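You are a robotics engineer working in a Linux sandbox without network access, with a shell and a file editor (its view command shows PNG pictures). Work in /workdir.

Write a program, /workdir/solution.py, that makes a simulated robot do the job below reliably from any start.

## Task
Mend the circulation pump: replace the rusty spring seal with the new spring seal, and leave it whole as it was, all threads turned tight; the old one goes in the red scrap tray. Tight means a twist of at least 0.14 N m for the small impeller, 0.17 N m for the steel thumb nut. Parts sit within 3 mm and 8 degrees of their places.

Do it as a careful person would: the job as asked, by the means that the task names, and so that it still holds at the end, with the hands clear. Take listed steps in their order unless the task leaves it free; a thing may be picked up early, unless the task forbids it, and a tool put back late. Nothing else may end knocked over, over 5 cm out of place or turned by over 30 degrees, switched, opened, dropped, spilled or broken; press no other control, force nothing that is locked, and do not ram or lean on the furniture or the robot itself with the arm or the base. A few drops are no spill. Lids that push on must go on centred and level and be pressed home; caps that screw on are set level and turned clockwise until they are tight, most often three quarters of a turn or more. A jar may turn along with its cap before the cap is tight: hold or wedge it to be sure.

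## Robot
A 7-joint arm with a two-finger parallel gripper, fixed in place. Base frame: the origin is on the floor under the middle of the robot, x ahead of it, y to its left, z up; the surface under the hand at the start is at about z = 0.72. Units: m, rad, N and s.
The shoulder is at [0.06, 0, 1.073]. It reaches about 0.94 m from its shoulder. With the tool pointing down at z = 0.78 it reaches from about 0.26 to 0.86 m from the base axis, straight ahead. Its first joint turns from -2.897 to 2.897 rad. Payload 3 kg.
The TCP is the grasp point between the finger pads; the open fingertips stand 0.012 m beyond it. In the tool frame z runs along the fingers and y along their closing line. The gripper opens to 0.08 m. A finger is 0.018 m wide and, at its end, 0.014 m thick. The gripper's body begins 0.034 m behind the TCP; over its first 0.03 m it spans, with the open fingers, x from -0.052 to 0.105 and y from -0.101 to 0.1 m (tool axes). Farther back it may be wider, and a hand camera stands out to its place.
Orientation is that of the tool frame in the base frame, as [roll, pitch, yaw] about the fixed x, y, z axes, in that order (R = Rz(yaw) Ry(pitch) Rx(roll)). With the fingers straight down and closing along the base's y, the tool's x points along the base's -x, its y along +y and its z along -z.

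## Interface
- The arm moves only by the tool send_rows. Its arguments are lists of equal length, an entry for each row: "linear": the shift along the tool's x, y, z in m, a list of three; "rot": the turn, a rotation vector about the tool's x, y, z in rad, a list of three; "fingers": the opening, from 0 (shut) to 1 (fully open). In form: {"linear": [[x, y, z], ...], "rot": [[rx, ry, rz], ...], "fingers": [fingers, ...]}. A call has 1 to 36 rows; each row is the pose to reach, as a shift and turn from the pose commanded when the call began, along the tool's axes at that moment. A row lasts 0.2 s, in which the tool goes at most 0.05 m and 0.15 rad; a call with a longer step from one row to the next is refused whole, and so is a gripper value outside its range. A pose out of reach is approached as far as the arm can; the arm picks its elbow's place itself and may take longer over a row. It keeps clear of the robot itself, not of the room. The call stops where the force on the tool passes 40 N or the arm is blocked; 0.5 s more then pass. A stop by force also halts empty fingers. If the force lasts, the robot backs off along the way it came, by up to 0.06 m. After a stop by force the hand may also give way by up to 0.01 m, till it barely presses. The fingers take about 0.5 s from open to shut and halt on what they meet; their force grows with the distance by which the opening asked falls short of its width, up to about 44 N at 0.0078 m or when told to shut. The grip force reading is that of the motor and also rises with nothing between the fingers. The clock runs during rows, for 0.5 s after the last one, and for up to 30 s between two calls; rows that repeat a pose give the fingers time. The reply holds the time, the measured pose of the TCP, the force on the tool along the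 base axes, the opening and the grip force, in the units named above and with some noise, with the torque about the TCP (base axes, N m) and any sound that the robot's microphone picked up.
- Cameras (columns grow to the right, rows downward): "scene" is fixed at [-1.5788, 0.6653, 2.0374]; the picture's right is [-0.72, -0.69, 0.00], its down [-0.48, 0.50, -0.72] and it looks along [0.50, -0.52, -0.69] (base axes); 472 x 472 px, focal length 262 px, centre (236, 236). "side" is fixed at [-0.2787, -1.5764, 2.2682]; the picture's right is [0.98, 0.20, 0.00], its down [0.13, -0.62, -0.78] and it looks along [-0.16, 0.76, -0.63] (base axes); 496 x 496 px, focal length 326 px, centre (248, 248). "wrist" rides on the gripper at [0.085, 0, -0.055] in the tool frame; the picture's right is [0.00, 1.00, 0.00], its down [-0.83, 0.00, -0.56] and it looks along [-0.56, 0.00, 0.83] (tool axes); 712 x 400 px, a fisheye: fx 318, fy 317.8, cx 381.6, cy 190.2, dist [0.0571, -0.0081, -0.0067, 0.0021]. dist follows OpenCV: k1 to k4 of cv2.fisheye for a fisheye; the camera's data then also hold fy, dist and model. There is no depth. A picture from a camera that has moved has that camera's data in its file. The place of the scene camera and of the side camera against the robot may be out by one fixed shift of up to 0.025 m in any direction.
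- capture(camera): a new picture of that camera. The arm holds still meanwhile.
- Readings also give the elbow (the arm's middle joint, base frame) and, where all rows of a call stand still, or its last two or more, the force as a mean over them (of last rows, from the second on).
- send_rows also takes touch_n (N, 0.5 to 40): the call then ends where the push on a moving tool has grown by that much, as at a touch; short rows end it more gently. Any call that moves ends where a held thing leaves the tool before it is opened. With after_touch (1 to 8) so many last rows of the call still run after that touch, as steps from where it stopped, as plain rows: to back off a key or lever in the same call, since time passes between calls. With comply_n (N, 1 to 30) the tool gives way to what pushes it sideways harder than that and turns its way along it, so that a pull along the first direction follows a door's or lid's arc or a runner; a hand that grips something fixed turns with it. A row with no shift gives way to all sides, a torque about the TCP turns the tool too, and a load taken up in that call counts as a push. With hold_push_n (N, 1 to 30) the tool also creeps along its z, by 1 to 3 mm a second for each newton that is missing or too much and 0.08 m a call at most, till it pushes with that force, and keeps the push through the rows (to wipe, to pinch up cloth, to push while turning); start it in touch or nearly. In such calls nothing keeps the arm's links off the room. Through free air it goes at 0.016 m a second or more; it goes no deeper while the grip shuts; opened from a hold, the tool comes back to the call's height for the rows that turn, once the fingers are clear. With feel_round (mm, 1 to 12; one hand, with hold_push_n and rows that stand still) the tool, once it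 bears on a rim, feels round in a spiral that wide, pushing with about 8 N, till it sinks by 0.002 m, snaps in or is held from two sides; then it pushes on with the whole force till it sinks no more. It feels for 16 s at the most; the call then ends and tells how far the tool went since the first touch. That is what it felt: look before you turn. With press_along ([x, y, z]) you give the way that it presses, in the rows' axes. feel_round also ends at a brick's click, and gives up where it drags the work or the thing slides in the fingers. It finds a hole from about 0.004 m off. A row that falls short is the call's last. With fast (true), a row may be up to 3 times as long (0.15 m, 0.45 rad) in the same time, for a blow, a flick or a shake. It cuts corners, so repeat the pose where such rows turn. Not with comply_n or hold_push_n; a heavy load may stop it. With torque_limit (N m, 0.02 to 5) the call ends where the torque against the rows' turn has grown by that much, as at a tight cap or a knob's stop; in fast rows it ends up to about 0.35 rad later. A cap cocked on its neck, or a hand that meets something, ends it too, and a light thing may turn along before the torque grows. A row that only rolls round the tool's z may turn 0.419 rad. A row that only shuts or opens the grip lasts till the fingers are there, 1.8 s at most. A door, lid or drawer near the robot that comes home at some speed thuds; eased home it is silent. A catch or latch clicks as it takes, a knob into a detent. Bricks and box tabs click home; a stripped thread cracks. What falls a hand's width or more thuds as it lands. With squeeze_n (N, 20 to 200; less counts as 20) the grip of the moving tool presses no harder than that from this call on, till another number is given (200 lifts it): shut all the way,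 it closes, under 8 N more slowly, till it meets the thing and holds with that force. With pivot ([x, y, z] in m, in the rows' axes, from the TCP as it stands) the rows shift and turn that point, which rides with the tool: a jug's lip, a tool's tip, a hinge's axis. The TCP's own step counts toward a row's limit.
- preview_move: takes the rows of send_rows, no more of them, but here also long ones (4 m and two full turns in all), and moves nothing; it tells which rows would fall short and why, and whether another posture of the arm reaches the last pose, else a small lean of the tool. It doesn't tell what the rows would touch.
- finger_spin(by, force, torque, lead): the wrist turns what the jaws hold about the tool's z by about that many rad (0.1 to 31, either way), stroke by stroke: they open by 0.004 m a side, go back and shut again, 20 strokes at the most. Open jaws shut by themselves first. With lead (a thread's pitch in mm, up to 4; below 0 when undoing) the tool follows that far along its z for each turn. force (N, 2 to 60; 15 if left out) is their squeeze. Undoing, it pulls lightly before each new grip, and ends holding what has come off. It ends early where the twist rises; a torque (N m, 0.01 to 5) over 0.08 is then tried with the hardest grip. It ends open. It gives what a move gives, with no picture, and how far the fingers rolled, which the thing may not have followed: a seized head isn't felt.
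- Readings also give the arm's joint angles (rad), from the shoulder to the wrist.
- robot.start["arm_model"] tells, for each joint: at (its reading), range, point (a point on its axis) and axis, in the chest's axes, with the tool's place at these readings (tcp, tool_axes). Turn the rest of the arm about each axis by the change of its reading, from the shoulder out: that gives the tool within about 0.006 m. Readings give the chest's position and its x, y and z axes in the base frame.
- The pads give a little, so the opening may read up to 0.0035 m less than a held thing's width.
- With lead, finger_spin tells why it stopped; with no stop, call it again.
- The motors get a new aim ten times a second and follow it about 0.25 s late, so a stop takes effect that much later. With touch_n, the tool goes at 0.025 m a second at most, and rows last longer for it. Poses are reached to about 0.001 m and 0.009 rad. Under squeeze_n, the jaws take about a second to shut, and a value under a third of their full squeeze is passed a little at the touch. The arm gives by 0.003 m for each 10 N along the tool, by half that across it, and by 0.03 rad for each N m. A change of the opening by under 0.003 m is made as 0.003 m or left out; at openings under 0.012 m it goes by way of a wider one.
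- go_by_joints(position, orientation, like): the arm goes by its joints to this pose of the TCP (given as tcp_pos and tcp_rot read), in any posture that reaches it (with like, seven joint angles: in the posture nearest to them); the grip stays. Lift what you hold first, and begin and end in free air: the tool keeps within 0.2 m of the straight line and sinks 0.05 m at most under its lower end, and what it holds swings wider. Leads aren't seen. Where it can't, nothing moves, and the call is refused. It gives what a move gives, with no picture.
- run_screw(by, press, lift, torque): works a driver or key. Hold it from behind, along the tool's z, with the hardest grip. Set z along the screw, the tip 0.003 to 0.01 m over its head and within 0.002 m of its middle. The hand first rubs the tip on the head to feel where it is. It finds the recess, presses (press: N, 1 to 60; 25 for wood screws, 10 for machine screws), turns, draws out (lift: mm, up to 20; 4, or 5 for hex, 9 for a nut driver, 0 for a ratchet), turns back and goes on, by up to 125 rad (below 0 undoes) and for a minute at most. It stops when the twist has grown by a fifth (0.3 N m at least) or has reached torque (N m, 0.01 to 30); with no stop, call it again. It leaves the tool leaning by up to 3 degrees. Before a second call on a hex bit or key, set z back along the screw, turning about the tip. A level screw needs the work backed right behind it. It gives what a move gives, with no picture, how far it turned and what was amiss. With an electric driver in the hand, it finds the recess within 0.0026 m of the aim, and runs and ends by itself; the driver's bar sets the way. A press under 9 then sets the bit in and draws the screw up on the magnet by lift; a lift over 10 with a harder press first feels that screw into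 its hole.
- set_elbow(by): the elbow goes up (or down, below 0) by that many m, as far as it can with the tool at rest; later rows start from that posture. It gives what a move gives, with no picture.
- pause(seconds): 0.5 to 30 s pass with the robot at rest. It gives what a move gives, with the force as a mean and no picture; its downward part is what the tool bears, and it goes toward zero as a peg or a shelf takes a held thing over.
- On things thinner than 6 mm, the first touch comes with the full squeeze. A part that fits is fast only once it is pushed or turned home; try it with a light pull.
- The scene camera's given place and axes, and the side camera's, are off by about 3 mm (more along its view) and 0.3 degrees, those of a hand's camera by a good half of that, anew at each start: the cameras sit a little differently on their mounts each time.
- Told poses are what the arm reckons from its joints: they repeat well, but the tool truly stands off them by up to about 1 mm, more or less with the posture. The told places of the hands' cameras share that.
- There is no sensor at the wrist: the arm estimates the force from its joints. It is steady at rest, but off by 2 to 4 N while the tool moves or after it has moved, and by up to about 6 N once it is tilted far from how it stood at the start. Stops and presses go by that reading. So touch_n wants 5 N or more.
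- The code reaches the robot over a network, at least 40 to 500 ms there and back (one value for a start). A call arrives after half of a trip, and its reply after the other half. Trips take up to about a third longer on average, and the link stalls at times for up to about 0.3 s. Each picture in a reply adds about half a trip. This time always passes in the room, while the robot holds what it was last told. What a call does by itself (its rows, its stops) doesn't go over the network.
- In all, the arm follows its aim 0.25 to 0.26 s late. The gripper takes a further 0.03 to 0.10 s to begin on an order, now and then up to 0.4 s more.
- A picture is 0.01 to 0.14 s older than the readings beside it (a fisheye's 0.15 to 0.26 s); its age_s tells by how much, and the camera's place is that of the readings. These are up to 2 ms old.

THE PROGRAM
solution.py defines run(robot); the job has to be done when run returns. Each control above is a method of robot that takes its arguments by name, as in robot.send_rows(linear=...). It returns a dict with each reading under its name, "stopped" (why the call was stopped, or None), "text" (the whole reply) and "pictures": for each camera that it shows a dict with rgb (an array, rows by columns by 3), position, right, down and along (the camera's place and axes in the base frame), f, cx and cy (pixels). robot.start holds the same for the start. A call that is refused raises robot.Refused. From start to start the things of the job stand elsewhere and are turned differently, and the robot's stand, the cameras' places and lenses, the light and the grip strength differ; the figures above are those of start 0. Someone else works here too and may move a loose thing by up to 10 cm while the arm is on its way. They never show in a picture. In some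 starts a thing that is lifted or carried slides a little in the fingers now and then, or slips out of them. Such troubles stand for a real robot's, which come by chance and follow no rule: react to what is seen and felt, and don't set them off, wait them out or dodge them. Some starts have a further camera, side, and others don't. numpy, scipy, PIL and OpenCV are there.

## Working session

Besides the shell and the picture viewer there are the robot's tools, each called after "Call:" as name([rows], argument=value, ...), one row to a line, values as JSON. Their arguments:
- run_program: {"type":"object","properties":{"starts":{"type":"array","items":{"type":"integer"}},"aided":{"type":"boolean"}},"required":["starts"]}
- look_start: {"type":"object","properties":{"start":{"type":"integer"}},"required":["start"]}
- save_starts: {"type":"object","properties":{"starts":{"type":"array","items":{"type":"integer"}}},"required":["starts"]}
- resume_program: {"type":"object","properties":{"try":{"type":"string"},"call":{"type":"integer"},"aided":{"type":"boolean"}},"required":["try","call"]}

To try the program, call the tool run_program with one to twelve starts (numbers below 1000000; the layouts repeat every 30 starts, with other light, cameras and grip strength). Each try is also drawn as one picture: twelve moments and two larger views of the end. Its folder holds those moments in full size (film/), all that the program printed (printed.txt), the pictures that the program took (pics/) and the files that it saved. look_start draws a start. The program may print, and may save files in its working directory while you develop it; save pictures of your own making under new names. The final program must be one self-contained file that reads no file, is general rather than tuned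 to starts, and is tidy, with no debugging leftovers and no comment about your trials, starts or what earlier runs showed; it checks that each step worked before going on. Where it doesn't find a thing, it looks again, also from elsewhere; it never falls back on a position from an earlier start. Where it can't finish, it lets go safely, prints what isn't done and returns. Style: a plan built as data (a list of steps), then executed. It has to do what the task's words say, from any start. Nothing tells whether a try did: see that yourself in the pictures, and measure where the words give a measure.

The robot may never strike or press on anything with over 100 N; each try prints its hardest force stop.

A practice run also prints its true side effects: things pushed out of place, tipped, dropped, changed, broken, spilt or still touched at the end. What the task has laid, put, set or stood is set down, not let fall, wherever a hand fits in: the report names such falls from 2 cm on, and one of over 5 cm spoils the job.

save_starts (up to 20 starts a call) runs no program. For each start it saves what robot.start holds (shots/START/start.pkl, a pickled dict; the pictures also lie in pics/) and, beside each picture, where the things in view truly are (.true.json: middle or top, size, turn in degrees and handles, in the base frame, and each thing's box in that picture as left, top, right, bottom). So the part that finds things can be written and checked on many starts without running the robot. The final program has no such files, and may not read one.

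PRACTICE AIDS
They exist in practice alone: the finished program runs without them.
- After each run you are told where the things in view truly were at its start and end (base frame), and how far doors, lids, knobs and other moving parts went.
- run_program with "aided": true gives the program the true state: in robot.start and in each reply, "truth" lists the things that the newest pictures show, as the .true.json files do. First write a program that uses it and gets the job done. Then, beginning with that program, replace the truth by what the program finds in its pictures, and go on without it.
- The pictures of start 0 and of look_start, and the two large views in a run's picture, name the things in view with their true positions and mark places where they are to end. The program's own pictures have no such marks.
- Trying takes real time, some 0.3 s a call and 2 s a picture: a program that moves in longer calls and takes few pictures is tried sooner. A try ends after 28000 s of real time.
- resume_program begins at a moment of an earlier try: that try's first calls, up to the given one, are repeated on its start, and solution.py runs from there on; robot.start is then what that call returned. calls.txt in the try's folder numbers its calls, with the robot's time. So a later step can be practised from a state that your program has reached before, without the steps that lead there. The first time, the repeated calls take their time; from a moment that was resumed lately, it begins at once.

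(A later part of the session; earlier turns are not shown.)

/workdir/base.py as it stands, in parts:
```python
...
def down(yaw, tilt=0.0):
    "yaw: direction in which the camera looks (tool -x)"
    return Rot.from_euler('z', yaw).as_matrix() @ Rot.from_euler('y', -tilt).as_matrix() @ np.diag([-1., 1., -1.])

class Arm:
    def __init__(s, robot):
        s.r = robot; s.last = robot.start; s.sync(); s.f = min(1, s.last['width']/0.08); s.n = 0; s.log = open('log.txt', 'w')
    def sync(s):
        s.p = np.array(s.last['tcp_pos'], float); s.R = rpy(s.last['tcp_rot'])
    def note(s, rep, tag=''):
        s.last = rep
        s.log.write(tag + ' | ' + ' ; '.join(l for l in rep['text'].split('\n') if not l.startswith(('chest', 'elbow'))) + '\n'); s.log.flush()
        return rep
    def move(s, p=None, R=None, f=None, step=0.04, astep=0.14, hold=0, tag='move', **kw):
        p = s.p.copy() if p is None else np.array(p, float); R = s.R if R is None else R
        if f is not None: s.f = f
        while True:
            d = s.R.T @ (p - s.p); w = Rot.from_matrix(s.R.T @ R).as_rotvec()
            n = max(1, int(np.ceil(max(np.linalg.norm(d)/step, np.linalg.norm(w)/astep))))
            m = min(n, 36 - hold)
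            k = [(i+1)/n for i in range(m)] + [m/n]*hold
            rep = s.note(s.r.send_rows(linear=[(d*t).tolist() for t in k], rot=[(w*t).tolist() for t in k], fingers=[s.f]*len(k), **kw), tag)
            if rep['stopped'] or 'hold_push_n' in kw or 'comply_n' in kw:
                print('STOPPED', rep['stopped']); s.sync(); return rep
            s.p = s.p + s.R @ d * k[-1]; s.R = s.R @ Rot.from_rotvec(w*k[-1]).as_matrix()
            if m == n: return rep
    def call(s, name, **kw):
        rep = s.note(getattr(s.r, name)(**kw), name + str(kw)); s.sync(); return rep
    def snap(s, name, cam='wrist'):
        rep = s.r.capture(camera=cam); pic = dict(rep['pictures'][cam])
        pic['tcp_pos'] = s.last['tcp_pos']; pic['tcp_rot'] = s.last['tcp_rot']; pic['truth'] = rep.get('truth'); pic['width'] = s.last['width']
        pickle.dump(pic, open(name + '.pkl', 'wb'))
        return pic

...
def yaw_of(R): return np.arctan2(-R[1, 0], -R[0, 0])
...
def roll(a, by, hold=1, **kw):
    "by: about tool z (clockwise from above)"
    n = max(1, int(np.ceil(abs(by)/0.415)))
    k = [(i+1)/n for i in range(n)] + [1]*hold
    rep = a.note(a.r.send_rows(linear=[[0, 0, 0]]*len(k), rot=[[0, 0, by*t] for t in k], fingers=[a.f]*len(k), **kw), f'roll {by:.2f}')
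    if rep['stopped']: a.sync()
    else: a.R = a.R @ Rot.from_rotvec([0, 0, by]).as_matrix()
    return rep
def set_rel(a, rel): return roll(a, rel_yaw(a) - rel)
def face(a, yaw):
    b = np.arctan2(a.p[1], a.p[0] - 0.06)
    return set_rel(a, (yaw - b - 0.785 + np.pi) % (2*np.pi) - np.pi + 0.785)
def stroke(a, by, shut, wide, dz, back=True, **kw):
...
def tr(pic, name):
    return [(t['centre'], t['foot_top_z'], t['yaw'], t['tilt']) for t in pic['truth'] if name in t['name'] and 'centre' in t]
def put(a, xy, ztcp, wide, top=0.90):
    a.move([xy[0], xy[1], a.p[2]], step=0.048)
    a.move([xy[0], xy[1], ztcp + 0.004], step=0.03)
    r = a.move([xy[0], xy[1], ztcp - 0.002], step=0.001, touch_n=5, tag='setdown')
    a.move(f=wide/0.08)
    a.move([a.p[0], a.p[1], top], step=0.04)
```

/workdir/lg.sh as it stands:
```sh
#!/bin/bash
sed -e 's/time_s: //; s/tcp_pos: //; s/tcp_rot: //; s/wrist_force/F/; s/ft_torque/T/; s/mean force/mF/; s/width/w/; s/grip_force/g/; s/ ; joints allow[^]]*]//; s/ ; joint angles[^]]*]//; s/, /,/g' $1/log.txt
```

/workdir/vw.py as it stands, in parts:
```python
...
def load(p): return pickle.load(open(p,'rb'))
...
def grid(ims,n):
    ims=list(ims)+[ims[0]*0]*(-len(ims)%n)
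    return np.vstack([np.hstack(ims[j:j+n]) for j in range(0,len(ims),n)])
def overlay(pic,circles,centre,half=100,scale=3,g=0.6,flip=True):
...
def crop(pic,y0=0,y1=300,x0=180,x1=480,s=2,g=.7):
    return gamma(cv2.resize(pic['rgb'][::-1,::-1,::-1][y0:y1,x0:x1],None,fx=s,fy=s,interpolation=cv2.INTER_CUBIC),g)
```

```bash
cd /workdir; ./lg.sh $(ls -d runs/* | tail -1) | cut -c1-190
```

```text
move | 268.4 ; [0.5552,0.2438,0.8591] ; [3.136,-0.005,-2.358] ; F: [-0.8,0.9,0.4] ; T: [0.25,-0.19,0.02] ; w: 0.0497 ; g: 0.2
move | 269.7 ; [0.5553,0.2438,0.8406] ; [3.138,-0.004,-2.356] ; F: [-0.4,0.7,-0.2] ; T: [0.25,-0.05,0.12] ; w: 0.0497 ; g: 0.0
move | 271.1 ; [0.5552,0.2437,0.8399] ; [3.141,-0.004,-2.358] ; F: [-0.6,-0.4,0.5] ; mF: [-0.24,-0.38,0.63] ; T: [0.32,-0.11,0.05] ; w: 0.0381 ; g: 21.9
move | 273.7 ; [0.5555,0.2437,0.8544] ; [3.139,-0.004,-2.358] ; F: [0.3,1.1,-1.6] ; T: [0.21,0.17,-0.16] ; w: 0.0381 ; g: 22.1
move | 274.8 ; [0.5555,0.2437,0.8692] ; [3.139,-0.004,-2.358] ; F: [-0.6,0.6,-1.9] ; T: [0.15,-0.09,-0.02] ; w: 0.0381 ; g: 22.5
move | 276.0 ; [0.5555,0.2436,0.8999] ; [3.139,-0.004,-2.358] ; F: [-0.7,0.7,0.3] ; T: [0.16,-0.21,-0.17] ; w: 0.0381 ; g: 21.5
move | 277.5 ; [0.7293,0.1698,0.8993] ; [3.139,-0.004,-2.358] ; F: [-1.5,0.3,0.0] ; T: [0.09,-0.07,-0.1] ; w: 0.0381 ; g: 21.7
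move | 279.5 ; [0.7286,0.1694,0.7361] ; [3.141,-0.004,-2.358] ; F: [-0.7,-0.3,-1.1] ; T: [0.23,0.09,-0.1] ; w: 0.0381 ; g: 21.9
setdown | 281.7 ; [0.7284,0.1693,0.7328] ; [3.141,-0.004,-2.358] ; F: [-1.8,0.9,-0.8] ; T: [0.01,-0.14,-0.04] ; w: 0.0381 ; g: 21.6 ; stopped in row 7: the force on the tool changed by as mu
move | 282.8 ; [0.7285,0.1693,0.7328] ; [3.141,-0.004,-2.358] ; F: [-1.3,1.1,-1.1] ; mF: [-1.45,1.09,-1.2] ; T: [-0.01,-0.13,-0.04] ; w: 0.05 ; g: 0.0
move | 283.7 ; [0.7276,0.1688,0.7596] ; [3.141,-0.004,-2.358] ; F: [-1.4,0.9,0.3] ; T: [0.16,-0.11,-0.05] ; w: 0.05 ; g: 0.0
move | 285.5 ; [0.7272,0.1686,0.8997] ; [3.141,-0.004,-2.358] ; F: [-0.6,0.7,-0.8] ; T: [0.04,0.17,-0.02] ; w: 0.05 ; g: 0.1
move | 287.1 ; [0.555,0.2427,0.8999] ; [-3.14,-0.002,-2.36] ; F: [0.8,1.2,-1.2] ; T: [0.05,0.09,-0.14] ; w: 0.0403 ; g: 0.1
move | 288.2 ; [0.5544,0.2432,0.8699] ; [-3.141,-0.004,-2.358] ; F: [-0.8,1.6,0.8] ; T: [0.15,0.01,0.0] ; w: 0.0403 ; g: 0.1
roll 2.18 | 290.6 ; [0.5545,0.2431,0.8704] ; [3.14,0.002,1.749] ; F: [-0.2,-0.8,-0.2] ; T: [0.29,0.27,-0.09] ; w: 0.0403 ; g: 0.1
move | 292.1 ; [0.5549,0.2437,0.8405] ; [3.14,0.002,1.752] ; F: [-0.4,0.7,0.8] ; T: [0.09,0.07,-0.06] ; w: 0.0403 ; g: 0.0
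move | 293.4 ; [0.5557,0.244,0.8408] ; [3.138,0.002,1.752] ; F: [2.5,0.6,0.6] ; mF: [1.76,0.66,0.73] ; T: [0.23,0.01,-0.05] ; w: 0.029 ; g: 39.2
roll -1.00 | 294.9 ; [0.5556,0.2438,0.841] ; [3.14,-0.004,2.751] ; F: [1.1,2.0,0.1] ; T: [0.2,0.18,-0.01] ; w: 0.029 ; g: 38.8
move | 296.3 ; [0.5549,0.2431,0.8408] ; [3.14,-0.004,2.751] ; F: [-1.6,-0.3,-0.4] ; mF: [-0.72,0.34,-0.35] ; T: [0.26,0.18,0.02] ; w: 0.0403 ; g: 0.1
roll 1.00 | 297.8 ; [0.5551,0.2436,0.8404] ; [-3.14,-0.005,1.747] ; F: [-1.4,0.2,-0.7] ; T: [0.18,-0.09,-0.04] ; w: 0.0403 ; g: 0.0
stroke -5.30 | 301.7 ; [0.5556,0.2432,0.8416] ; [3.14,-0.003,0.768] ; F: [-0.8,0.4,0.7] ; T: [0.12,0.0,0.01] ; w: 0.029 ; g: 26.0
pull | 303.2 ; [0.5556,0.2432,0.8416] ; [3.14,-0.003,0.766] ; F: [-2.0,0.4,0.1] ; T: [0.06,-0.02,-0.04] ; w: 0.029 ; g: 25.8 ; stopped in row 4: the force on the tool changed by as much as w
move | 304.4 ; [0.5548,0.244,0.8416] ; [3.14,-0.003,0.766] ; F: [-2.1,0.4,-0.6] ; T: [0.22,-0.1,-0.12] ; w: 0.0403 ; g: 0.1
roll 5.30 | 307.9 ; [0.5547,0.2438,0.8419] ; [-3.138,-0.007,1.752] ; F: [-0.9,0.5,-0.7] ; T: [0.03,0.0,-0.08] ; w: 0.0403 ; g: 0.2
stroke -5.30 | 311.8 ; [0.5561,0.2437,0.8435] ; [3.14,0.002,0.777] ; F: [3.4,-0.2,0.4] ; T: [0.03,-0.11,-0.01] ; w: 0.029 ; g: 26.0
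pull | 313.4 ; [0.5561,0.2437,0.8435] ; [3.14,0.002,0.779] ; F: [4.6,-0.6,-0.9] ; T: [0.25,0.02,0.04] ; w: 0.029 ; g: 25.7 ; stopped in row 4: the force on the tool changed by as much as was
move | 315.0 ; [0.5539,0.2438,0.8422] ; [-3.134,0.0,0.756] ; F: [0.3,1.0,0.5] ; T: [0.05,0.08,0.2] ; w: 0.0403 ; g: 0.0
roll 5.30 | 318.5 ; [0.5541,0.2438,0.8421] ; [-3.142,-0.005,1.736] ; F: [-0.3,0.2,-1.4] ; T: [0.01,0.14,0.02] ; w: 0.0403 ; g: 0.1
stroke -5.30 | 322.4 ; [0.5561,0.2437,0.8438] ; [3.142,-0.002,0.757] ; F: [5.7,-0.5,0.4] ; T: [0.2,-0.1,-0.23] ; w: 0.029 ; g: 25.9
pull | 324.1 ; [0.5561,0.2437,0.8438] ; [3.142,-0.004,0.757] ; F: [4.4,0.8,-0.1] ; T: [0.29,-0.04,-0.23] ; w: 0.029 ; g: 26.3 ; stopped in row 5: the force on the tool changed by as much as 
move | 325.8 ; [0.5528,0.2444,0.8435] ; [-3.14,0.007,0.768] ; F: [-0.6,0.1,-1.6] ; T: [0.33,-0.05,-0.09] ; w: 0.0403 ; g: 0.0
roll 5.30 | 329.3 ; [0.553,0.244,0.8439] ; [-3.136,0.002,1.746] ; F: [-0.7,2.1,-0.8] ; T: [0.13,-0.13,-0.06] ; w: 0.0403 ; g: 0.0
stroke -5.30 | 333.2 ; [0.5556,0.2435,0.8456] ; [-3.14,0.0,0.764] ; F: [4.3,-1.6,1.5] ; T: [0.22,-0.18,0.13] ; w: 0.0287 ; g: 25.9
pull | 335.1 ; [0.5545,0.2431,0.8485] ; [-3.138,-0.002,0.764] ; F: [4.4,0.1,-0.5] ; T: [0.12,-0.25,0.08] ; w: 0.0287 ; g: 25.5
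move | 337.3 ; [0.5535,0.2434,0.8685] ; [-3.133,0.002,0.764] ; F: [-0.1,0.6,0.1] ; T: [0.1,0.07,-0.2] ; w: 0.0287 ; g: 26.3
roll 3.12 | 339.8 ; [0.5535,0.2441,0.8684] ; [3.134,-0.003,-2.351] ; F: [0.0,0.8,-0.4] ; T: [-0.08,-0.01,-0.08] ; w: 0.0287 ; g: 26.3
move | 340.9 ; [0.5536,0.244,0.88] ; [3.135,-0.004,-2.36] ; F: [-1.3,0.5,-0.8] ; T: [0.07,-0.11,-0.16] ; w: 0.0287 ; g: 25.5
move | 342.4 ; [0.553,0.244,0.9201] ; [3.135,-0.004,-2.361] ; F: [-0.6,0.5,0.8] ; T: [0.17,0.06,-0.18] ; w: 0.0287 ; g: 25.5
move | 344.8 ; [0.2746,0.3752,0.9218] ; [3.135,-0.004,-2.361] ; F: [-0.1,0.1,-0.7] ; T: [0.21,0.01,0.01] ; w: 0.0287 ; g: 25.8
move | 346.7 ; [0.2732,0.3757,0.7588] ; [3.136,-0.003,-2.358] ; F: [-0.5,1.1,-0.8] ; T: [0.06,-0.1,-0.13] ; w: 0.0287 ; g: 26.0
setdown | 349.0 ; [0.2736,0.3757,0.7544] ; [3.136,-0.003,-2.358] ; F: [-1.2,0.4,0.4] ; T: [0.15,-0.01,-0.04] ; w: 0.0287 ; g: 25.9 ; stopped in row 7: the force on the tool changed by as muc
move | 350.1 ; [0.2736,0.3757,0.7544] ; [3.136,-0.004,-2.36] ; F: [-1.1,0.4,0.2] ; mF: [-1.09,0.39,0.26] ; T: [0.13,-0.02,-0.04] ; w: 0.0448 ; g: 0.0
move | 351.0 ; [0.2732,0.375,0.7797] ; [3.136,-0.003,-2.358] ; F: [-0.7,1.4,-1.1] ; T: [0.02,-0.02,-0.05] ; w: 0.0448 ; g: 0.1
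move | 352.6 ; [0.2737,0.3756,0.9001] ; [3.136,-0.002,-2.358] ; F: [-1.1,0.5,0.9] ; T: [0.08,-0.04,-0.06] ; w: 0.0448 ; g: 0.1
move | 355.6 ; [0.5545,0.2444,0.9] ; [3.138,-0.003,-2.358] ; F: [-1.8,-1.0,-0.9] ; T: [0.23,-0.22,-0.14] ; w: 0.0339 ; g: 0.1
move | 357.4 ; [0.5555,0.2436,0.8703] ; [3.138,-0.003,-2.358] ; F: [-1.4,1.4,0.8] ; T: [0.05,0.02,-0.17] ; w: 0.0339 ; g: 0.0
move | 358.8 ; [0.5554,0.244,0.8451] ; [3.138,-0.003,-2.358] ; F: [-0.6,-0.1,0.0] ; T: [0.27,0.05,0.02] ; w: 0.0339 ; g: 0.0
```

View /workdir/runs/009_start0/film.png

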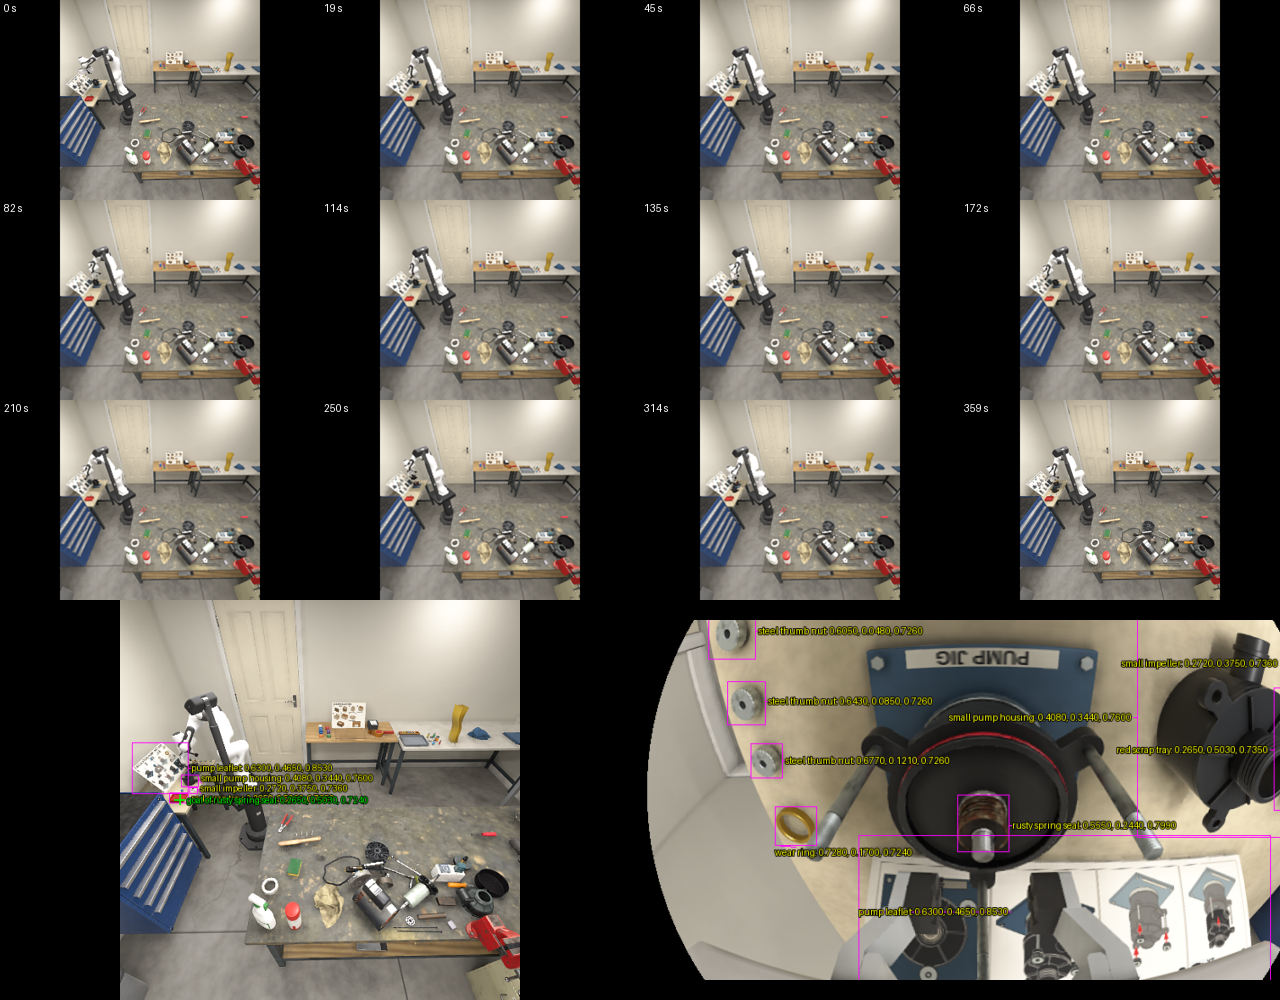

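```bash
cd /workdir; python3 -c "
from vw import *
C=np.array([0.5553,0.2438])
cs=[(*C,0.807,0.0115,(0,255,0)),(*C,0.791,0.0115,(0,0,255)),(*C,0.820,0.004,(255,0,255))]
ims=[overlay(load(f'runs/009_start0/{n}.pkl'),cs,(*C,0.805),half=55,scale=4.5) for n in ['s1','s0']]
ims+=[crop(load('runs/009_start0/i4.pkl'),30,305,195,470,1.8)[:495,:495]]
cv2.imwrite('v/a.png',grid(ims,3))
"
```

```text
(no output)
```

View /workdir/v/a.png

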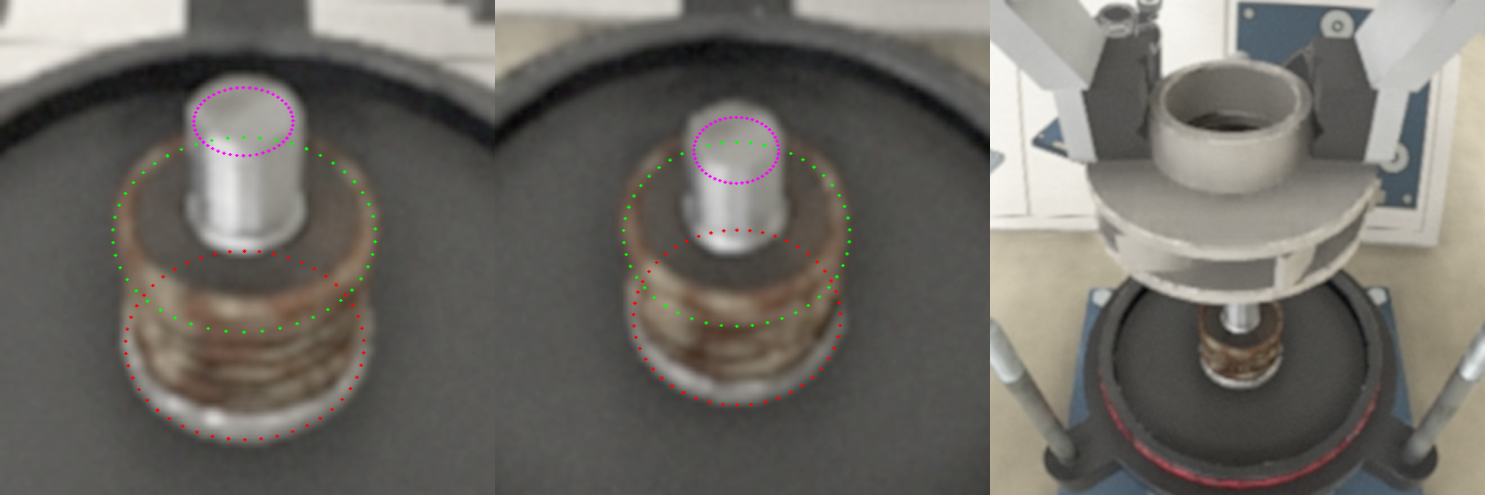

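```bash
cd /workdir; cat >> base.py <<'E'
def settle(a, p, R=None, tol=0.0003, **kw):
    p = np.array(p, float)
    a.move(p, R, hold=1, **kw)
    for i in range(2):
        e = p - a.last['tcp_pos']
        a.log.write(f'   err {np.round(e*1000, 1)}\n')
        if np.linalg.norm(e[:2]) < tol: break
        a.move(a.p + e, hold=1, tag='trim')
    else: a.log.write(f"   err {np.round((p - a.last['tcp_pos'])*1000, 1)}\n")
def at(xy, z): return np.array([xy[0], xy[1], z])
def fetch(a, xy, ztcp, R, wide, shut, top=0.9):
    a.move(at(a.p, max(top, a.p[2])), step=0.048)
    a.move(at(xy, top), R, f=wide/0.08, step=0.048)
    settle(a, at(xy, ztcp + 0.02), step=0.048)
    a.move(at(a.p, ztcp), step=0.01, hold=1); a.move(f=shut/0.08)
    a.move(at(a.p, top), step=0.04)
E
cat > ex6.py <<'E'
def run(robot):
    a = Arm(robot)
    y = np.radians(45); u = np.array([np.cos(y), np.sin(y), 0]); v = np.array([-u[1], u[0], 0]); C = np.array([0.5553, 0.2438, 0])
    best = []
    for d in (0, 20, 60, 90, 125, 180):
        a.move(C + Z*0.84, step=0.03); face(a, y + np.radians(d)); a.move(C + Z*0.826, down(y + np.radians(d)), hold=1)
        r = a.move(C + Z*0.806, step=0.002, touch_n=6, tag='probe', hold=1)
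        print('probe', d, r['tcp_pos'], bool(r['stopped'])); best.append((round(r['tcp_pos'][2], 3), d))
    zs, d = min(best); zs = max(zs + 0.001, 0.8075); ys = y + np.radians(d)
    a.move(C + Z*0.84, step=0.03); face(a, ys); a.move(C + Z*0.826, down(ys), hold=1); a.move(C + Z*zs, step=0.005, hold=1)
    a.move(f=0.017/0.08); a.snap('s2')
    a.move(C + Z*(zs + 0.018), step=0.002, touch_n=25, tag='pullseal'); a.move(C + Z*0.86, hold=1); print(tr(a.snap('s3'), 'rusty'))
    a.move(C + Z*0.9); 
    a.move(at([0.265, 0.503], 0.9), down(np.radians(46 + 90)), step=0.048)
    put(a, [0.265, 0.503], 0.724 + zs - 0.791, 0.034, top=0.8); print(tr(a.snap('s4'), 'rusty'))
    fetch(a, [0.347, 0.446], 0.72 + zs - 0.791, down(np.radians(135)), 0.04, 0.017); print(tr(a.snap('s5'), 'new'))
    a.move(C + Z*0.9, down(ys), step=0.048); settle(a, C + Z*(zs + 0.034)); print(tr(a.snap('s6'), 'new'))
    r = a.move(at(a.p, zs - 0.003), step=0.002, touch_n=8, tag='insert'); print(r['tcp_pos'], tr(a.snap('s7'), 'new'))
    r = a.move(at(a.p, zs - 0.006), step=0.002, touch_n=20, tag='insert2'); print(r['tcp_pos'], tr(a.snap('s7'), 'new'))
    a.move(f=0.034/0.08); a.move(C + Z*0.86, hold=1); print(tr(a.snap('s8'), 'new'))
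    # impeller
    fetch(a, [0.272, 0.375], 0.72 + 0.8405 - 0.807, down(y), 0.045, 0.024, top=0.92)
    a.move(C + Z*0.92, step=0.048); a.move(C + Z*0.865, hold=1); print(tr(a.snap('j0'), 'impeller'))
    set_rel(a, 3.45); settle(a, C + Z*0.858, down(yaw_of(a.R)))
    r = a.move(at(a.p, 0.838), step=0.001, touch_n=6, tag='insert'); print('imp touch', r['tcp_pos'], tr(a.snap('j1'), 'impeller'))
    a.move(a.p - Z*0.001)
    for k in range(3):
        stroke(a, 5.3, 0.024, 0.04, -0.001, torque_limit=0.5); print(k, a.last['stopped'], tr(a.snap('j2'), 'impeller'))
    a.call('finger_spin', by=8, torque=0.25, lead=1.0); print(a.last['text'].split('\n')[-3:], tr(a.snap('j2'), 'impeller'))
    a.f = 0.5; a.move(C + Z*0.9, hold=1); face(a, y)
    # ring
    fetch(a, [0.7283, 0.1696], 0.7328, down(y), 0.052, 0.034)
    a.move(C + Z*0.9, step=0.048); settle(a, C + Z*0.856); print(tr(a.snap('q0'), 'ring'))
    r = a.move(at(a.p, 0.838), step=0.001, touch_n=6, tag='insert'); print('ring touch', r['tcp_pos'], tr(a.snap('q1'), 'ring'))
    a.move(f=0.05/0.08); a.move(C + Z*0.88, hold=1); print(tr(a.snap('q2'), 'ring'))
    # housing
    fetch(a, [0.4107, 0.3461], 0.794, down(y), 0.055, 0, top=0.96)
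    a.move(C + Z*0.96, step=0.048); settle(a, C + Z*0.93); a.snap('g0')
    a.move(at(a.p, 0.885), step=0.005, touch_n=8); settle(a, C + Z*0.882); print(tr(a.snap('g1'), 'housing'))
    r = a.move(at(a.p, 0.859), step=0.001, touch_n=8, tag='insert'); print('housing touch', r['tcp_pos'], tr(a.snap('g2'), 'housing'))
    r = a.move(at(a.p, 0.855), step=0.001, touch_n=20, tag='insert'); print('housing touch', r['tcp_pos'], tr(a.snap('g2'), 'housing'))
    a.move(f=0.055/0.08); a.move(C + Z*0.9, hold=1); print(tr(a.snap('g3'), 'housing'))
    N = [C + 0.058*(u*np.cos(t) + v*np.sin(t)) for t in np.radians([125, -125, 0])]
    for i, (n, s) in enumerate(zip(N, [(0.605, 0.048), (0.643, 0.085), (0.677, 0.121)])):
        near = lambda pic: [t for t in tr(pic, 'nut') if np.linalg.norm(np.array(t[0][:2]) - n[:2]) < 0.02]
        fetch(a, s, 0.7355, down(y), 0.04, 0.020)
        a.move(n + Z*0.9, step=0.048); set_rel(a, 3.45); settle(a, n + Z*0.872, down(yaw_of(a.R))); print(near(a.snap(f'k{i}')))
        r = a.move(at(a.p, 0.858), step=0.001, touch_n=6, tag='insert'); print('nut touch', r['tcp_pos'], near(a.snap(f'k{i}a')))
        a.move(a.p - Z*0.0007)
        for k in range([6, 9, 8][i]):
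            stroke(a, 5.3, 0.020, 0.034, -0.00084 if k < 7 else 0, back=i < 2 or k < 7, **({'torque_limit': 0.3} if i == 1 else {}))
            if k in (0, 5, 6, 7) or a.last['stopped']: print(k, a.last['stopped'], a.last['ft_torque'], near(a.snap('k')))
            if a.last['stopped']: break
        if i == 0:
            a.call('finger_spin', by=12, torque=0.3, lead=1.0); print(a.last['text'].split('\n')[-3:], near(a.snap('k')))
        else:
            a.move(f=0.034/0.08); set_rel(a, 2.0); a.move(f=0)
            for j in range(5):
                roll(a, 0.01 * (j + 1), hold=2); print('  twist', a.last['tcp_rot'][2], a.last['ft_torque'], near(a.snap('k')) if j == 4 else '')
        a.move(f=0.034/0.08); a.move(at(a.p, 0.9)); face(a, y)
    a.move(C + Z*0.93, down(y), hold=1); a.snap('end')
E
cat base.py ex6.py > solution.py; tail -2 runs/009_start0/calls.txt
```

```text
168 358.8 s send_rows
169 359.0 s capture
```

Call:
resume_program(try="009_start0", call=168, aided=true)

```text
start 0: the program ran to its end; ended at 763 s after 232 calls; force stops 12, the hardest at 65 N; side effects: we impeller on the floor; picture: runs/010_start0/film.png
truly, at the start (base frame, m): new spring seal middle [0.347, 0.446, 0.728], turned 7.0 degrees; small pump housing middle [0.553, 0.241, 0.828], turned -45.0 degrees; steel thumb nut middle [0.596, 0.285, 0.847], turned -45.0 degrees; steel thumb nut middle [0.498, 0.254, 0.847], turned -45.0 degrees; steel thumb nut middle [0.565, 0.187, 0.847], turned -45.0 degrees; red scrap tray top [0.265, 0.503, 0.724], turned 46.0 degrees; pump leaflet middle [0.63, 0.465, 0.853], turned -49.0 degrees; red scrap tray middle [0.265, 0.503, 0.735], turned 46.0 degrees
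truly, at the end (base frame, m): new spring seal middle [0.555, 0.244, 0.799], turned 97.0 degrees; wear ring middle [0.728, 0.17, 0.724], turned -45.0 degrees; small pump housing middle [0.388, 0.282, 0.76], turned -107.0 degrees; small impeller middle [0.451, 0.703, 0.015], turned -44.0 degrees; rusty spring seal middle [0.243, 0.524, 0.732], turned -149.0 degrees; red scrap tray top [0.245, 0.533, 0.724], turned 27.0 degrees; pump leaflet middle [0.63, 0.465, 0.853], turned -49.0 degrees; red scrap tray middle [0.245, 0.533, 0.735], turned 27.0 degrees
truly, parts that move: second tool chest drawer slides from 0 (shut) to 375 (open) mm: 0 at the start, 0 to 0 on the way, 0 at the end; third tool chest drawer slides from 0 (shut) to 375 (open) mm: 0 at the start, 0 to 0 on the way, 0 at the end
he tool got
STOPPED stopped in row 2: the force on the tool passed its limit at 43 N (the readings are from after the stop); the commanded pose is now the measured one
[([0.305, 0.356, 0.76], [0.72, 0.8], -105.0, 0)]
STOPPED stopped in row 3: the force on the tool changed by as much as was asked; the commanded pose now lies on the row's line, as far along as the tool got
housing touch [0.4195, 0.3232, 0.7631] [([0.305, 0.356, 0.76], [0.72, 0.8], -105.0, 0)]
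housing touch [0.4152, 0.3186, 0.8096] [([0.305, 0.356, 0.76], [0.72, 0.8], -105.0, 0)]
[([0.305, 0.356, 0.76], [0.72, 0.8], -105.0, 0)]
STOPPED stopped in row 2: the force on the tool passed its limit at 40 N (the readings are from after the stop); the commanded pose is now the measured one
STOPPED stopped in row 2: the force on the tool passed its limit at 40 N (the readings are from after the stop); the commanded pose is now the measured one
[]
nut touch [0.2476, 0.4464, 0.7921] []
0 None [0.39, -0.02, -0.23] []
5 None [0.09, 0.12, -0.02] []
['fingers rolled: 0.0', 'strokes: 0', 'stopped: the jaws are shut, and hold nothing'] []
STOPPED stopped in row 4: the force on the tool passed its limit at 40 N (the readings are from after the stop); the commanded pose is now the measured one
[]
nut touch [0.0169, 0.4777, 0.7297] []
0 None [0.06, -0.07, -0.13] []
1 stopped in row 17: the torque grew by the amount asked; the commanded pose is now the measured one [-0.02, -0.17, 0.01] []
  twist 0.508 [0.34, -0.02, 0.06] 
  twist 0.489 [0.37, -0.08, 0.02] 
  twist 0.459 [0.09, -0.12, -0.04] 
  twist 0.417 [0.15, -0.06, -0.07] 
  twist 0.365 [0.08, 0.0, 0.1] []
STOPPED stopped in row 2: the force on the tool passed its limit at 41 N (the readings are from after the stop); the commanded pose is now the measured one
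STOPPED stopped in row 3: the force on the tool passed its limit at 40 N (the readings are from after the stop); the commanded pose is now the measured one
[]
STOPPED stopped in row 33: the force on the tool changed by as much as was asked; the commanded pose now lies on the row's line, as far along as the tool got
nut touch [0.4477, 0.3405, 0.8188] []
0 stopped in row 3: the force on the tool passed its limit at 40 N (the readings are from after the stop); the commanded pose is now the measured one [-0.11, 0.14, 0.04] []
  twist -0.421 [0.19, -0.14, 0.13] 
  twist -0.438 [0.11, -0.12, 0.12] 
  twist -0.469 [-0.09, -0.11, 0.01] 
  twist -0.506 [0.03, -0.22, -0.11] 
  twist -0.555 [0.17, -0.03, -0.18] []
```

```bash
cd /workdir; cat $(ls -d runs/* | tail -1)/printed.txt | grep -v STOPPED | cut -c1-260 | head -70
```

```text
probe 0 [0.5548, 0.2435, 0.8065] False
probe 20 [0.555, 0.2442, 0.8175] True
probe 60 [0.5552, 0.2428, 0.8059] False
probe 90 [0.5558, 0.2427, 0.8181] True
probe 125 [0.5547, 0.2442, 0.8057] False
probe 180 [0.555, 0.2438, 0.8054] False
[([0.554, 0.245, 0.851], [0.843, 0.859], -45.0, 1)]
[([0.261, 0.5, 0.732], [0.724, 0.74], -134.0, 0)]
[([0.347, 0.446, 0.891], [0.883, 0.899], 7.0, 0)]
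[([0.555, 0.245, 0.833], [0.824, 0.841], 97.0, 0)]
[0.5556, 0.2435, 0.8233] [([0.555, 0.244, 0.815], [0.807, 0.823], 97.0, 0)]
[0.5552, 0.2431, 0.8076] [([0.555, 0.244, 0.799], [0.791, 0.807], 97.0, 0)]
[([0.555, 0.244, 0.799], [0.791, 0.807], 97.0, 0)]
[([0.451, 0.703, 0.015], [0.0, 0.031], -44.0, 180)]
imp touch [0.4687, 0.325, 0.8386] [([0.451, 0.703, 0.015], [0.0, 0.031], -44.0, 180)]
0 None [([0.451, 0.703, 0.015], [0.0, 0.031], -44.0, 180)]
1 None [([0.451, 0.703, 0.015], [0.0, 0.031], -44.0, 180)]
2 None [([0.451, 0.703, 0.015], [0.0, 0.031], -44.0, 180)]
['fingers rolled: 0.0', 'strokes: 0', 'stopped: the jaws are shut, and hold nothing'] [([0.451, 0.703, 0.015], [0.0, 0.031], -44.0, 180)]
[([0.728, 0.17, 0.724], [0.72, 0.728], -45.0, 0)]
ring touch [0.3953, 0.3363, 0.7337] []
[([0.728, 0.17, 0.724], [0.72, 0.728], -45.0, 0)]
[([0.305, 0.356, 0.76], [0.72, 0.8], -105.0, 0)]
housing touch [0.4195, 0.3232, 0.7631] [([0.305, 0.356, 0.76], [0.72, 0.8], -105.0, 0)]
housing touch [0.4152, 0.3186, 0.8096] [([0.305, 0.356, 0.76], [0.72, 0.8], -105.0, 0)]
[([0.305, 0.356, 0.76], [0.72, 0.8], -105.0, 0)]
[]
nut touch [0.2476, 0.4464, 0.7921] []
0 None [0.39, -0.02, -0.23] []
5 None [0.09, 0.12, -0.02] []
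['fingers rolled: 0.0', 'strokes: 0', 'stopped: the jaws are shut, and hold nothing'] []
[]
nut touch [0.0169, 0.4777, 0.7297] []
0 None [0.06, -0.07, -0.13] []
1 stopped in row 17: the torque grew by the amount asked; the commanded pose is now the measured one [-0.02, -0.17, 0.01] []
  twist 0.508 [0.34, -0.02, 0.06] 
  twist 0.489 [0.37, -0.08, 0.02] 
  twist 0.459 [0.09, -0.12, -0.04] 
  twist 0.417 [0.15, -0.06, -0.07] 
  twist 0.365 [0.08, 0.0, 0.1] []
[]
nut touch [0.4477, 0.3405, 0.8188] []
0 stopped in row 3: the force on the tool passed its limit at 40 N (the readings are from after the stop); the commanded pose is now the measured one [-0.11, 0.14, 0.04] []
  twist -0.421 [0.19, -0.14, 0.13] 
  twist -0.438 [0.11, -0.12, 0.12] 
  twist -0.469 [-0.09, -0.11, 0.01] 
  twist -0.506 [0.03, -0.22, -0.11] 
  twist -0.555 [0.17, -0.03, -0.18] []
```

```bash
cd /workdir; grep -n "" runs/010_start0/log.txt | sed -e 's/time_s: //; s/tcp_pos: //; s/tcp_rot: //; s/wrist_force/F/; s/ft_torque[^;]*;//; s/mean force[^;]*;//; s/width/w/; s/grip_force/g/; s/ ; joints allow[^]]*]//; s/, /,/g' | sed -n '27,72p' | cut -c1-250
```

```text
27:move | 398.1 ; [0.555,0.2438,0.8256] ; [-3.14,0.005,0.787] ; F: [-1.7,1.1,0.0] ;  w: 0.0339 ; g: 0.0 ; joint angles: [-0.545,0.764,0.995,2.136,-0.955,0.794,-2.852]
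28:move | 399.7 ; [0.5547,0.2438,0.8074] ; [-3.14,0.005,0.787] ; F: [-0.2,0.6,-0.3] ;  w: 0.0339 ; g: 0.0 ; joint angles: [-0.513,0.794,0.951,2.126,-0.99,0.77,-2.833]
29:move | 400.8 ; [0.5552,0.2433,0.8074] ; [3.14,0.005,0.787] ; F: [2.0,-1.4,0.3] ;   w: 0.0224 ; g: 26.3 ; joint angles: [-0.513,0.792,0.949,2.126,-0.991,0.77,-2.831]
30:pullseal | 403.8 ; [0.555,0.2434,0.8245] ; [3.141,0.005,0.787] ; F: [0.5,-1.7,-1.6] ;  w: 0.0224 ; g: 25.5 ; joint angles: [-0.539,0.763,0.99,2.136,-0.955,0.789,-2.85]
31:move | 404.9 ; [0.5548,0.2439,0.8592] ; [-3.14,0.005,0.787] ; F: [-1.2,0.8,-0.9] ;  w: 0.0224 ; g: 26.2 ; joint angles: [-0.613,0.719,1.086,2.149,-0.897,0.843,-2.883]
32:move | 406.3 ; [0.5545,0.2445,0.8998] ; [3.141,0.005,0.789] ; F: [-1.3,1.1,-1.1] ;  w: 0.0224 ; g: 26.4 ; joint angles: [-0.684,0.658,1.187,2.155,-0.813,0.899,-2.929]
33:move | 409.4 ; [0.2636,0.5025,0.9003] ; [-3.141,0.002,-0.761] ; F: [-0.5,-0.1,-0.4] ;  w: 0.0224 ; g: 26.4 ; joint angles: [0.211,0.426,0.977,2.224,-0.527,0.744,-0.831]
34:move | 410.3 ; [0.264,0.5027,0.9004] ; [3.14,0.0,-0.766] ; F: [0.0,0.3,-0.6] ;   w: 0.0224 ; g: 26.6 ; joint angles: [0.211,0.426,0.976,2.222,-0.527,0.745,-0.827]
35:move | 412.2 ; [0.2633,0.5028,0.7451] ; [3.142,0.0,-0.768] ; F: [-3.6,-1.6,0.0] ;  w: 0.0224 ; g: 26.1 ; joint angles: [0.508,0.752,0.604,2.129,-0.878,0.527,-0.593]
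36:setdown | 414.4 ; [0.2633,0.5024,0.7405] ; [3.14,0.002,-0.768] ; F: [-1.6,0.2,0.1] ;  w: 0.0224 ; g: 26.2 ; joint angles: [0.513,0.763,0.595,2.124,-0.885,0.522,-0.59] ; stopped in row 7: the force on the tool changed by as much as was asked; the c
37:move | 415.5 ; [0.2633,0.5025,0.7405] ; [3.14,0.002,-0.768] ; F: [-1.6,0.2,0.2] ;   w: 0.0343 ; g: 0.0 ; joint angles: [0.513,0.763,0.595,2.124,-0.885,0.522,-0.59]
38:move | 416.6 ; [0.2634,0.5024,0.7999] ; [3.142,0.002,-0.768] ; F: [-0.5,0.2,-1.1] ;  w: 0.0343 ; g: 0.0 ; joint angles: [0.417,0.63,0.719,2.185,-0.764,0.593,-0.67]
39:move | 418.2 ; [0.2639,0.5026,0.8993] ; [3.142,0.0,-0.768] ; F: [-1.3,-1.1,-1.1] ;  w: 0.0343 ; g: 0.1 ; joint angles: [0.232,0.415,0.955,2.224,-0.511,0.737,-0.833]
40:move | 419.5 ; [0.3476,0.4456,0.9002] ; [-3.141,0.002,-0.778] ; F: [-1.0,-0.1,0.1] ;  w: 0.0403 ; g: 0.1 ; joint angles: [0.033,0.367,0.956,2.271,-0.466,0.707,-1.04]
41:move | 421.0 ; [0.3471,0.4459,0.7564] ; [-3.141,0.0,-0.78] ; F: [-1.5,1.5,2.0] ;  w: 0.0403 ; g: 0.1 ; joint angles: [0.307,0.698,0.611,2.185,-0.853,0.511,-0.778]
42:   err [-0.1  0.1  0.1]
43:move | 422.5 ; [0.347,0.4467,0.7364] ; [-3.141,0.0,-0.78] ; F: [-0.3,0.1,0.9] ;  w: 0.0403 ; g: 0.0 ; joint angles: [0.342,0.744,0.567,2.161,-0.89,0.487,-0.752]
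44:move | 423.6 ; [0.3469,0.4466,0.7363] ; [-3.141,0.0,-0.78] ; F: [-0.8,-0.4,0.5] ;   w: 0.022 ; g: 26.5 ; joint angles: [0.342,0.744,0.567,2.159,-0.89,0.489,-0.754]
45:move | 425.2 ; [0.3472,0.4457,0.8994] ; [3.14,0.0,-0.78] ; F: [-0.6,1.2,-1.3] ;  w: 0.022 ; g: 25.9 ; joint angles: [0.03,0.374,0.962,2.269,-0.476,0.71,-1.03]
46:move | 428.6 ; [0.5558,0.2444,0.8994] ; [-3.14,-0.002,0.78] ; F: [-1.0,0.6,-0.9] ;  w: 0.022 ; g: 26.5 ; joint angles: [-0.654,0.613,1.145,2.161,-0.761,0.859,-2.955]
47:move | 429.9 ; [0.5564,0.2449,0.8413] ; [3.14,-0.002,0.782] ; F: [-0.5,-0.1,-1.3] ;  w: 0.022 ; g: 26.3 ; joint angles: [-0.536,0.703,0.991,2.147,-0.883,0.777,-2.885]
48:   err [-1.1 -1.1  0.2]
49:trim | 431.2 ; [0.5552,0.2438,0.8409] ; [3.14,0.0,0.79] ; F: [-0.3,-0.4,-2.4] ;  w: 0.022 ; g: 26.5 ; joint angles: [-0.541,0.702,0.993,2.152,-0.885,0.775,-2.892]
50:   err [0.1 0.  0.6]
51:insert | 434.5 ; [0.5556,0.2435,0.8233] ; [3.14,0.0,0.79] ; F: [0.6,-0.9,0.4] ;  w: 0.022 ; g: 25.9 ; joint angles: [-0.51,0.731,0.949,2.142,-0.92,0.752,-2.873] ; stopped in row 11: the force on the tool changed by as much as was asked; the comman
52:insert2 | 437.7 ; [0.5552,0.2431,0.8076] ; [3.14,-0.002,0.79] ; F: [-4.7,-2.1,15.7] ;  w: 0.022 ; g: 26.0 ; joint angles: [-0.48,0.757,0.911,2.133,-0.953,0.731,-2.854]
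53:move | 439.5 ; [0.5551,0.2431,0.8076] ; [3.14,0.0,0.79] ; F: [-1.4,-0.8,0.5] ;   w: 0.0343 ; g: 0.0 ; joint angles: [-0.482,0.757,0.911,2.135,-0.951,0.731,-2.855]
54:move | 440.8 ; [0.5547,0.2431,0.8598] ; [3.14,0.0,0.79] ; F: [0.0,-0.2,0.5] ;  w: 0.0343 ; g: 0.0 ; joint angles: [-0.572,0.663,1.035,2.162,-0.838,0.794,-2.92]
55:move | 442.2 ; [0.5553,0.2433,0.9201] ; [3.14,-0.002,0.79] ; F: [-0.2,1.6,-0.7] ;  w: 0.0343 ; g: 0.0 ; joint angles: [-0.691,0.565,1.19,2.164,-0.707,0.878,-2.998]
56:move | 445.1 ; [0.4414,0.2962,0.9205] ; [-3.141,0.0,2.037] ; F: [-1.2,0.4,0.7] ;  w: 0.0451 ; g: 0.1 ; joint angles: [-0.775,1.724,1.745,2.321,-1.566,1.803,-3.644] ; out of reach,approached as far as the arm can: row 10 (row 10: joint 2,7 at its e
57:move | 446.9 ; [0.4411,0.2963,0.7854] ; [-3.133,0.009,2.038] ; F: [-0.8,-0.2,1.8] ;  w: 0.0451 ; g: 0.0 ; joint angles: [-0.745,1.419,1.335,2.3,-1.611,1.306,-3.639] ; stops so far: 1,the hardest at 40 N ; stopped in row 5: the force on the tool pa
58:   err [-169.1   78.7  -11.9]
59:trim | 448.7 ; [0.272,0.3749,0.7731] ; [-3.137,0.011,2.037] ; F: [-0.6,0.3,-0.5] ;  w: 0.0451 ; g: 0.1 ; joint angles: [-0.459,1.389,1.295,2.452,-1.663,1.267,-3.197] ; heard: thud ; stops so far: 1,the hardest at 40 N
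60:   err [0.  0.1 0.4]
61:move | 450.2 ; [0.2724,0.3758,0.754] ; [-3.137,0.009,2.039] ; F: [0.0,0.1,0.2] ;  w: 0.0451 ; g: 0.1 ; joint angles: [-0.436,1.4,1.244,2.431,-1.702,1.239,-3.192] ; stops so far: 1,the hardest at 40 N
62:move | 451.3 ; [0.2724,0.3758,0.754] ; [-3.137,0.009,2.039] ; F: [-0.1,0.2,0.2] ;   w: 0.0241 ; g: 0.2 ; joint angles: [-0.436,1.4,1.244,2.431,-1.702,1.237,-3.192] ; stops so far: 1,the hardest at 40 N
63:move | 453.0 ; [0.2715,0.3752,0.9205] ; [-3.138,0.003,2.036] ; F: [-0.3,-0.3,0.0] ;  w: 0.0241 ; g: 0.2 ; joint angles: [-0.565,1.318,1.679,2.494,-1.328,1.438,-3.253] ; stops so far: 1,the hardest at 40 N
64:move | 455.2 ; [0.4439,0.2946,0.9202] ; [-3.138,0.007,2.03] ; F: [0.0,0.8,0.0] ;  w: 0.0241 ; g: 0.0 ; joint angles: [-0.771,1.724,1.747,2.313,-1.567,1.812,-3.643] ; out of reach,approached as far as the arm can: row 5 (row 5: joint 2,7 at its end
65:move | 456.6 ; [0.4431,0.2961,0.8653] ; [-3.136,0.009,2.021] ; F: [-0.3,-0.2,0.1] ;  w: 0.0241 ; g: 0.1 ; joint angles: [-0.798,1.733,1.616,2.327,-1.66,1.724,-3.643] ; stops so far: 1,the hardest at 40 N
66:roll -5.01 | 457.8 ; [0.443,0.2962,0.8654] ; [-3.136,0.009,2.021] ; F: [-0.3,-0.3,0.1] ;  w: 0.0241 ; g: 0.0 ; joint angles: [-0.798,1.733,1.616,2.327,-1.66,1.724,-3.643] ; out of reach,approached as far as the arm can: row 1 (row 1: joint 2,7 at 
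67:move | 458.9 ; [0.4425,0.2964,0.8583] ; [-3.135,0.0,2.021] ; F: [-0.5,-0.2,-0.3] ;  w: 0.0241 ; g: 0.0 ; joint angles: [-0.803,1.59,1.559,2.325,-1.587,1.58,-3.641] ; stops so far: 1,the hardest at 40 N
68:   err [112.8 -52.6  -0.3]
69:trim | 460.0 ; [0.4555,0.3121,0.8581] ; [-3.135,0.002,2.014] ; F: [0.5,0.9,-0.7] ;  w: 0.0241 ; g: 0.1 ; joint angles: [-0.744,1.721,1.6,2.262,-1.662,1.693,-3.646] ; out of reach,approached as far as the arm can: row 1 (row 1: joint 2,7 at its end
70:   err [ 99.8 -68.3  -0.1]
71:trim | 460.9 ; [0.4685,0.3257,0.858] ; [-3.135,0.01,2.0] ; F: [-1.0,-0.9,0.9] ;  w: 0.0241 ; g: 0.0 ; joint angles: [-0.689,1.721,1.609,2.197,-1.67,1.702,-3.641] ; out of reach,approached as far as the arm can: row 1 (row 1: joint 2,7 at its end (
72:   err [ 86.8 -81.9   0. ]
```

```bash
cd /workdir; grep -n "440.8 s" runs/010_start0/calls.txt; python3 - <<'E'
s=open('base.py').read()
s=s.replace("print('STOPPED', rep['stopped']); s.sync(); return rep","""s.sync()
                if rep['stopped'] and 'as was asked' not in rep['stopped']: raise RuntimeError(rep['stopped'])
                return rep""")
s=s.replace("        s.last = rep\n","        s.last = rep\n        if 'out of reach' in rep['text']: raise RuntimeError(rep['text'])\n")
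open('base.py','w').write(s)
s=open('ex6.py').read()
i=s.index("    best = []"); j=s.index("    # impeller")
s=s[:i]+"    a.move(C + Z*0.92); face(a, y); a.call('set_elbow', by=0.2)\n"+s[j:]
s=s.replace("set_rel(a, 3.45)","set_rel(a, 3.3)").replace("5.3","5.0").replace("0.00084","0.0008").replace("[6, 9, 8]","[7, 10, 9]").replace("k < 7 else 0, back=i < 2 or k < 7","k < 8 else 0, back=i < 2 or k < 8").replace("(0, 5, 6, 7)","(0, 6, 7, 8)")
open('ex6.py','w').write(s)
E
cat base.py ex6.py > solution.py
```

```text
226:226 440.8 s send_rows
```

Call:
resume_program(try="010_start0", call=226, aided=true)

```text
start 0: the program crashed; ended at 445 s after 3 calls; force stops 0; side effects: none; picture: runs/011_start0/film.png
truly, at the start (base frame, m): new spring seal middle [0.347, 0.446, 0.728], turned 7.0 degrees; small pump housing middle [0.553, 0.241, 0.828], turned -45.0 degrees; steel thumb nut middle [0.596, 0.285, 0.847], turned -45.0 degrees; steel thumb nut middle [0.498, 0.254, 0.847], turned -45.0 degrees; steel thumb nut middle [0.565, 0.187, 0.847], turned -45.0 degrees; red scrap tray top [0.265, 0.503, 0.724], turned 46.0 degrees; pump leaflet middle [0.63, 0.465, 0.853], turned -49.0 degrees; red scrap tray middle [0.265, 0.503, 0.735], turned 46.0 degrees
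truly, at the end (base frame, m): new spring seal middle [0.555, 0.244, 0.799], turned 97.0 degrees; wear ring middle [0.728, 0.17, 0.724], turned -45.0 degrees; small pump housing middle [0.408, 0.342, 0.76], turned -45.0 degrees; small impeller middle [0.272, 0.375, 0.736], turned -120.0 degrees; steel thumb nut middle [0.677, 0.121, 0.726], turned 44.0 degrees; steel thumb nut middle [0.605, 0.048, 0.726], turned 44.0 degrees; steel thumb nut middle [0.643, 0.085, 0.726], turned 52.0 degrees; rusty spring seal middle [0.261, 0.5, 0.732], turned -134.0 degrees; red scrap tray top [0.265, 0.503, 0.724], turned 45.0 degrees; pump leaflet middle [0.63, 0.465, 0.853], turned -49.0 degrees; red scrap tray middle [0.265, 0.503, 0.735], turned 45.0 degrees
Traceback (most recent call last):
  File "solution.py", line 102, in run
    a.move(C + Z*0.92); face(a, y); a.call('set_elbow', by=0.2)
                                    ~~~~~~^^^^^^^^^^^^^^^^^^^^^
  File "solution.py", line 35, in call
    rep = s.note(getattr(s.r, name)(**kw), name + str(kw)); s.sync(); return rep
  File "solution.py", line 16, in note
    if 'out of reach' in rep['text']: raise RuntimeError(rep['text'])
                                      ^^^^^^^^^^^^^^^^^^^^^^^^^^^^^^^
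RuntimeError: time_s: 445.4
tcp_pos: [0.5557, 0.2435, 0.9197]
tcp_rot: [-3.14, 0.0, -2.36]
wrist_force: [-0.7, 1.1, -0.8]
ft_torque: [0.26, 0.1, -0.12]
width: 0.0343
grip_force: 0.1
joint angles: [-0.206, 0.284, 0.67, 2.197, -0.267, 0.735, -0.14]
elbow: [0.2178, 0.0191, 1.358]
out of reach, approached as far as the arm can: row 1
chest position: [-0.0, 0.0001, 1.0729]
chest axes: [[1.0, 0.0, 0.0], [0.0, 1.0, 0.0], [0.0, 0.0, 1.0]]
```

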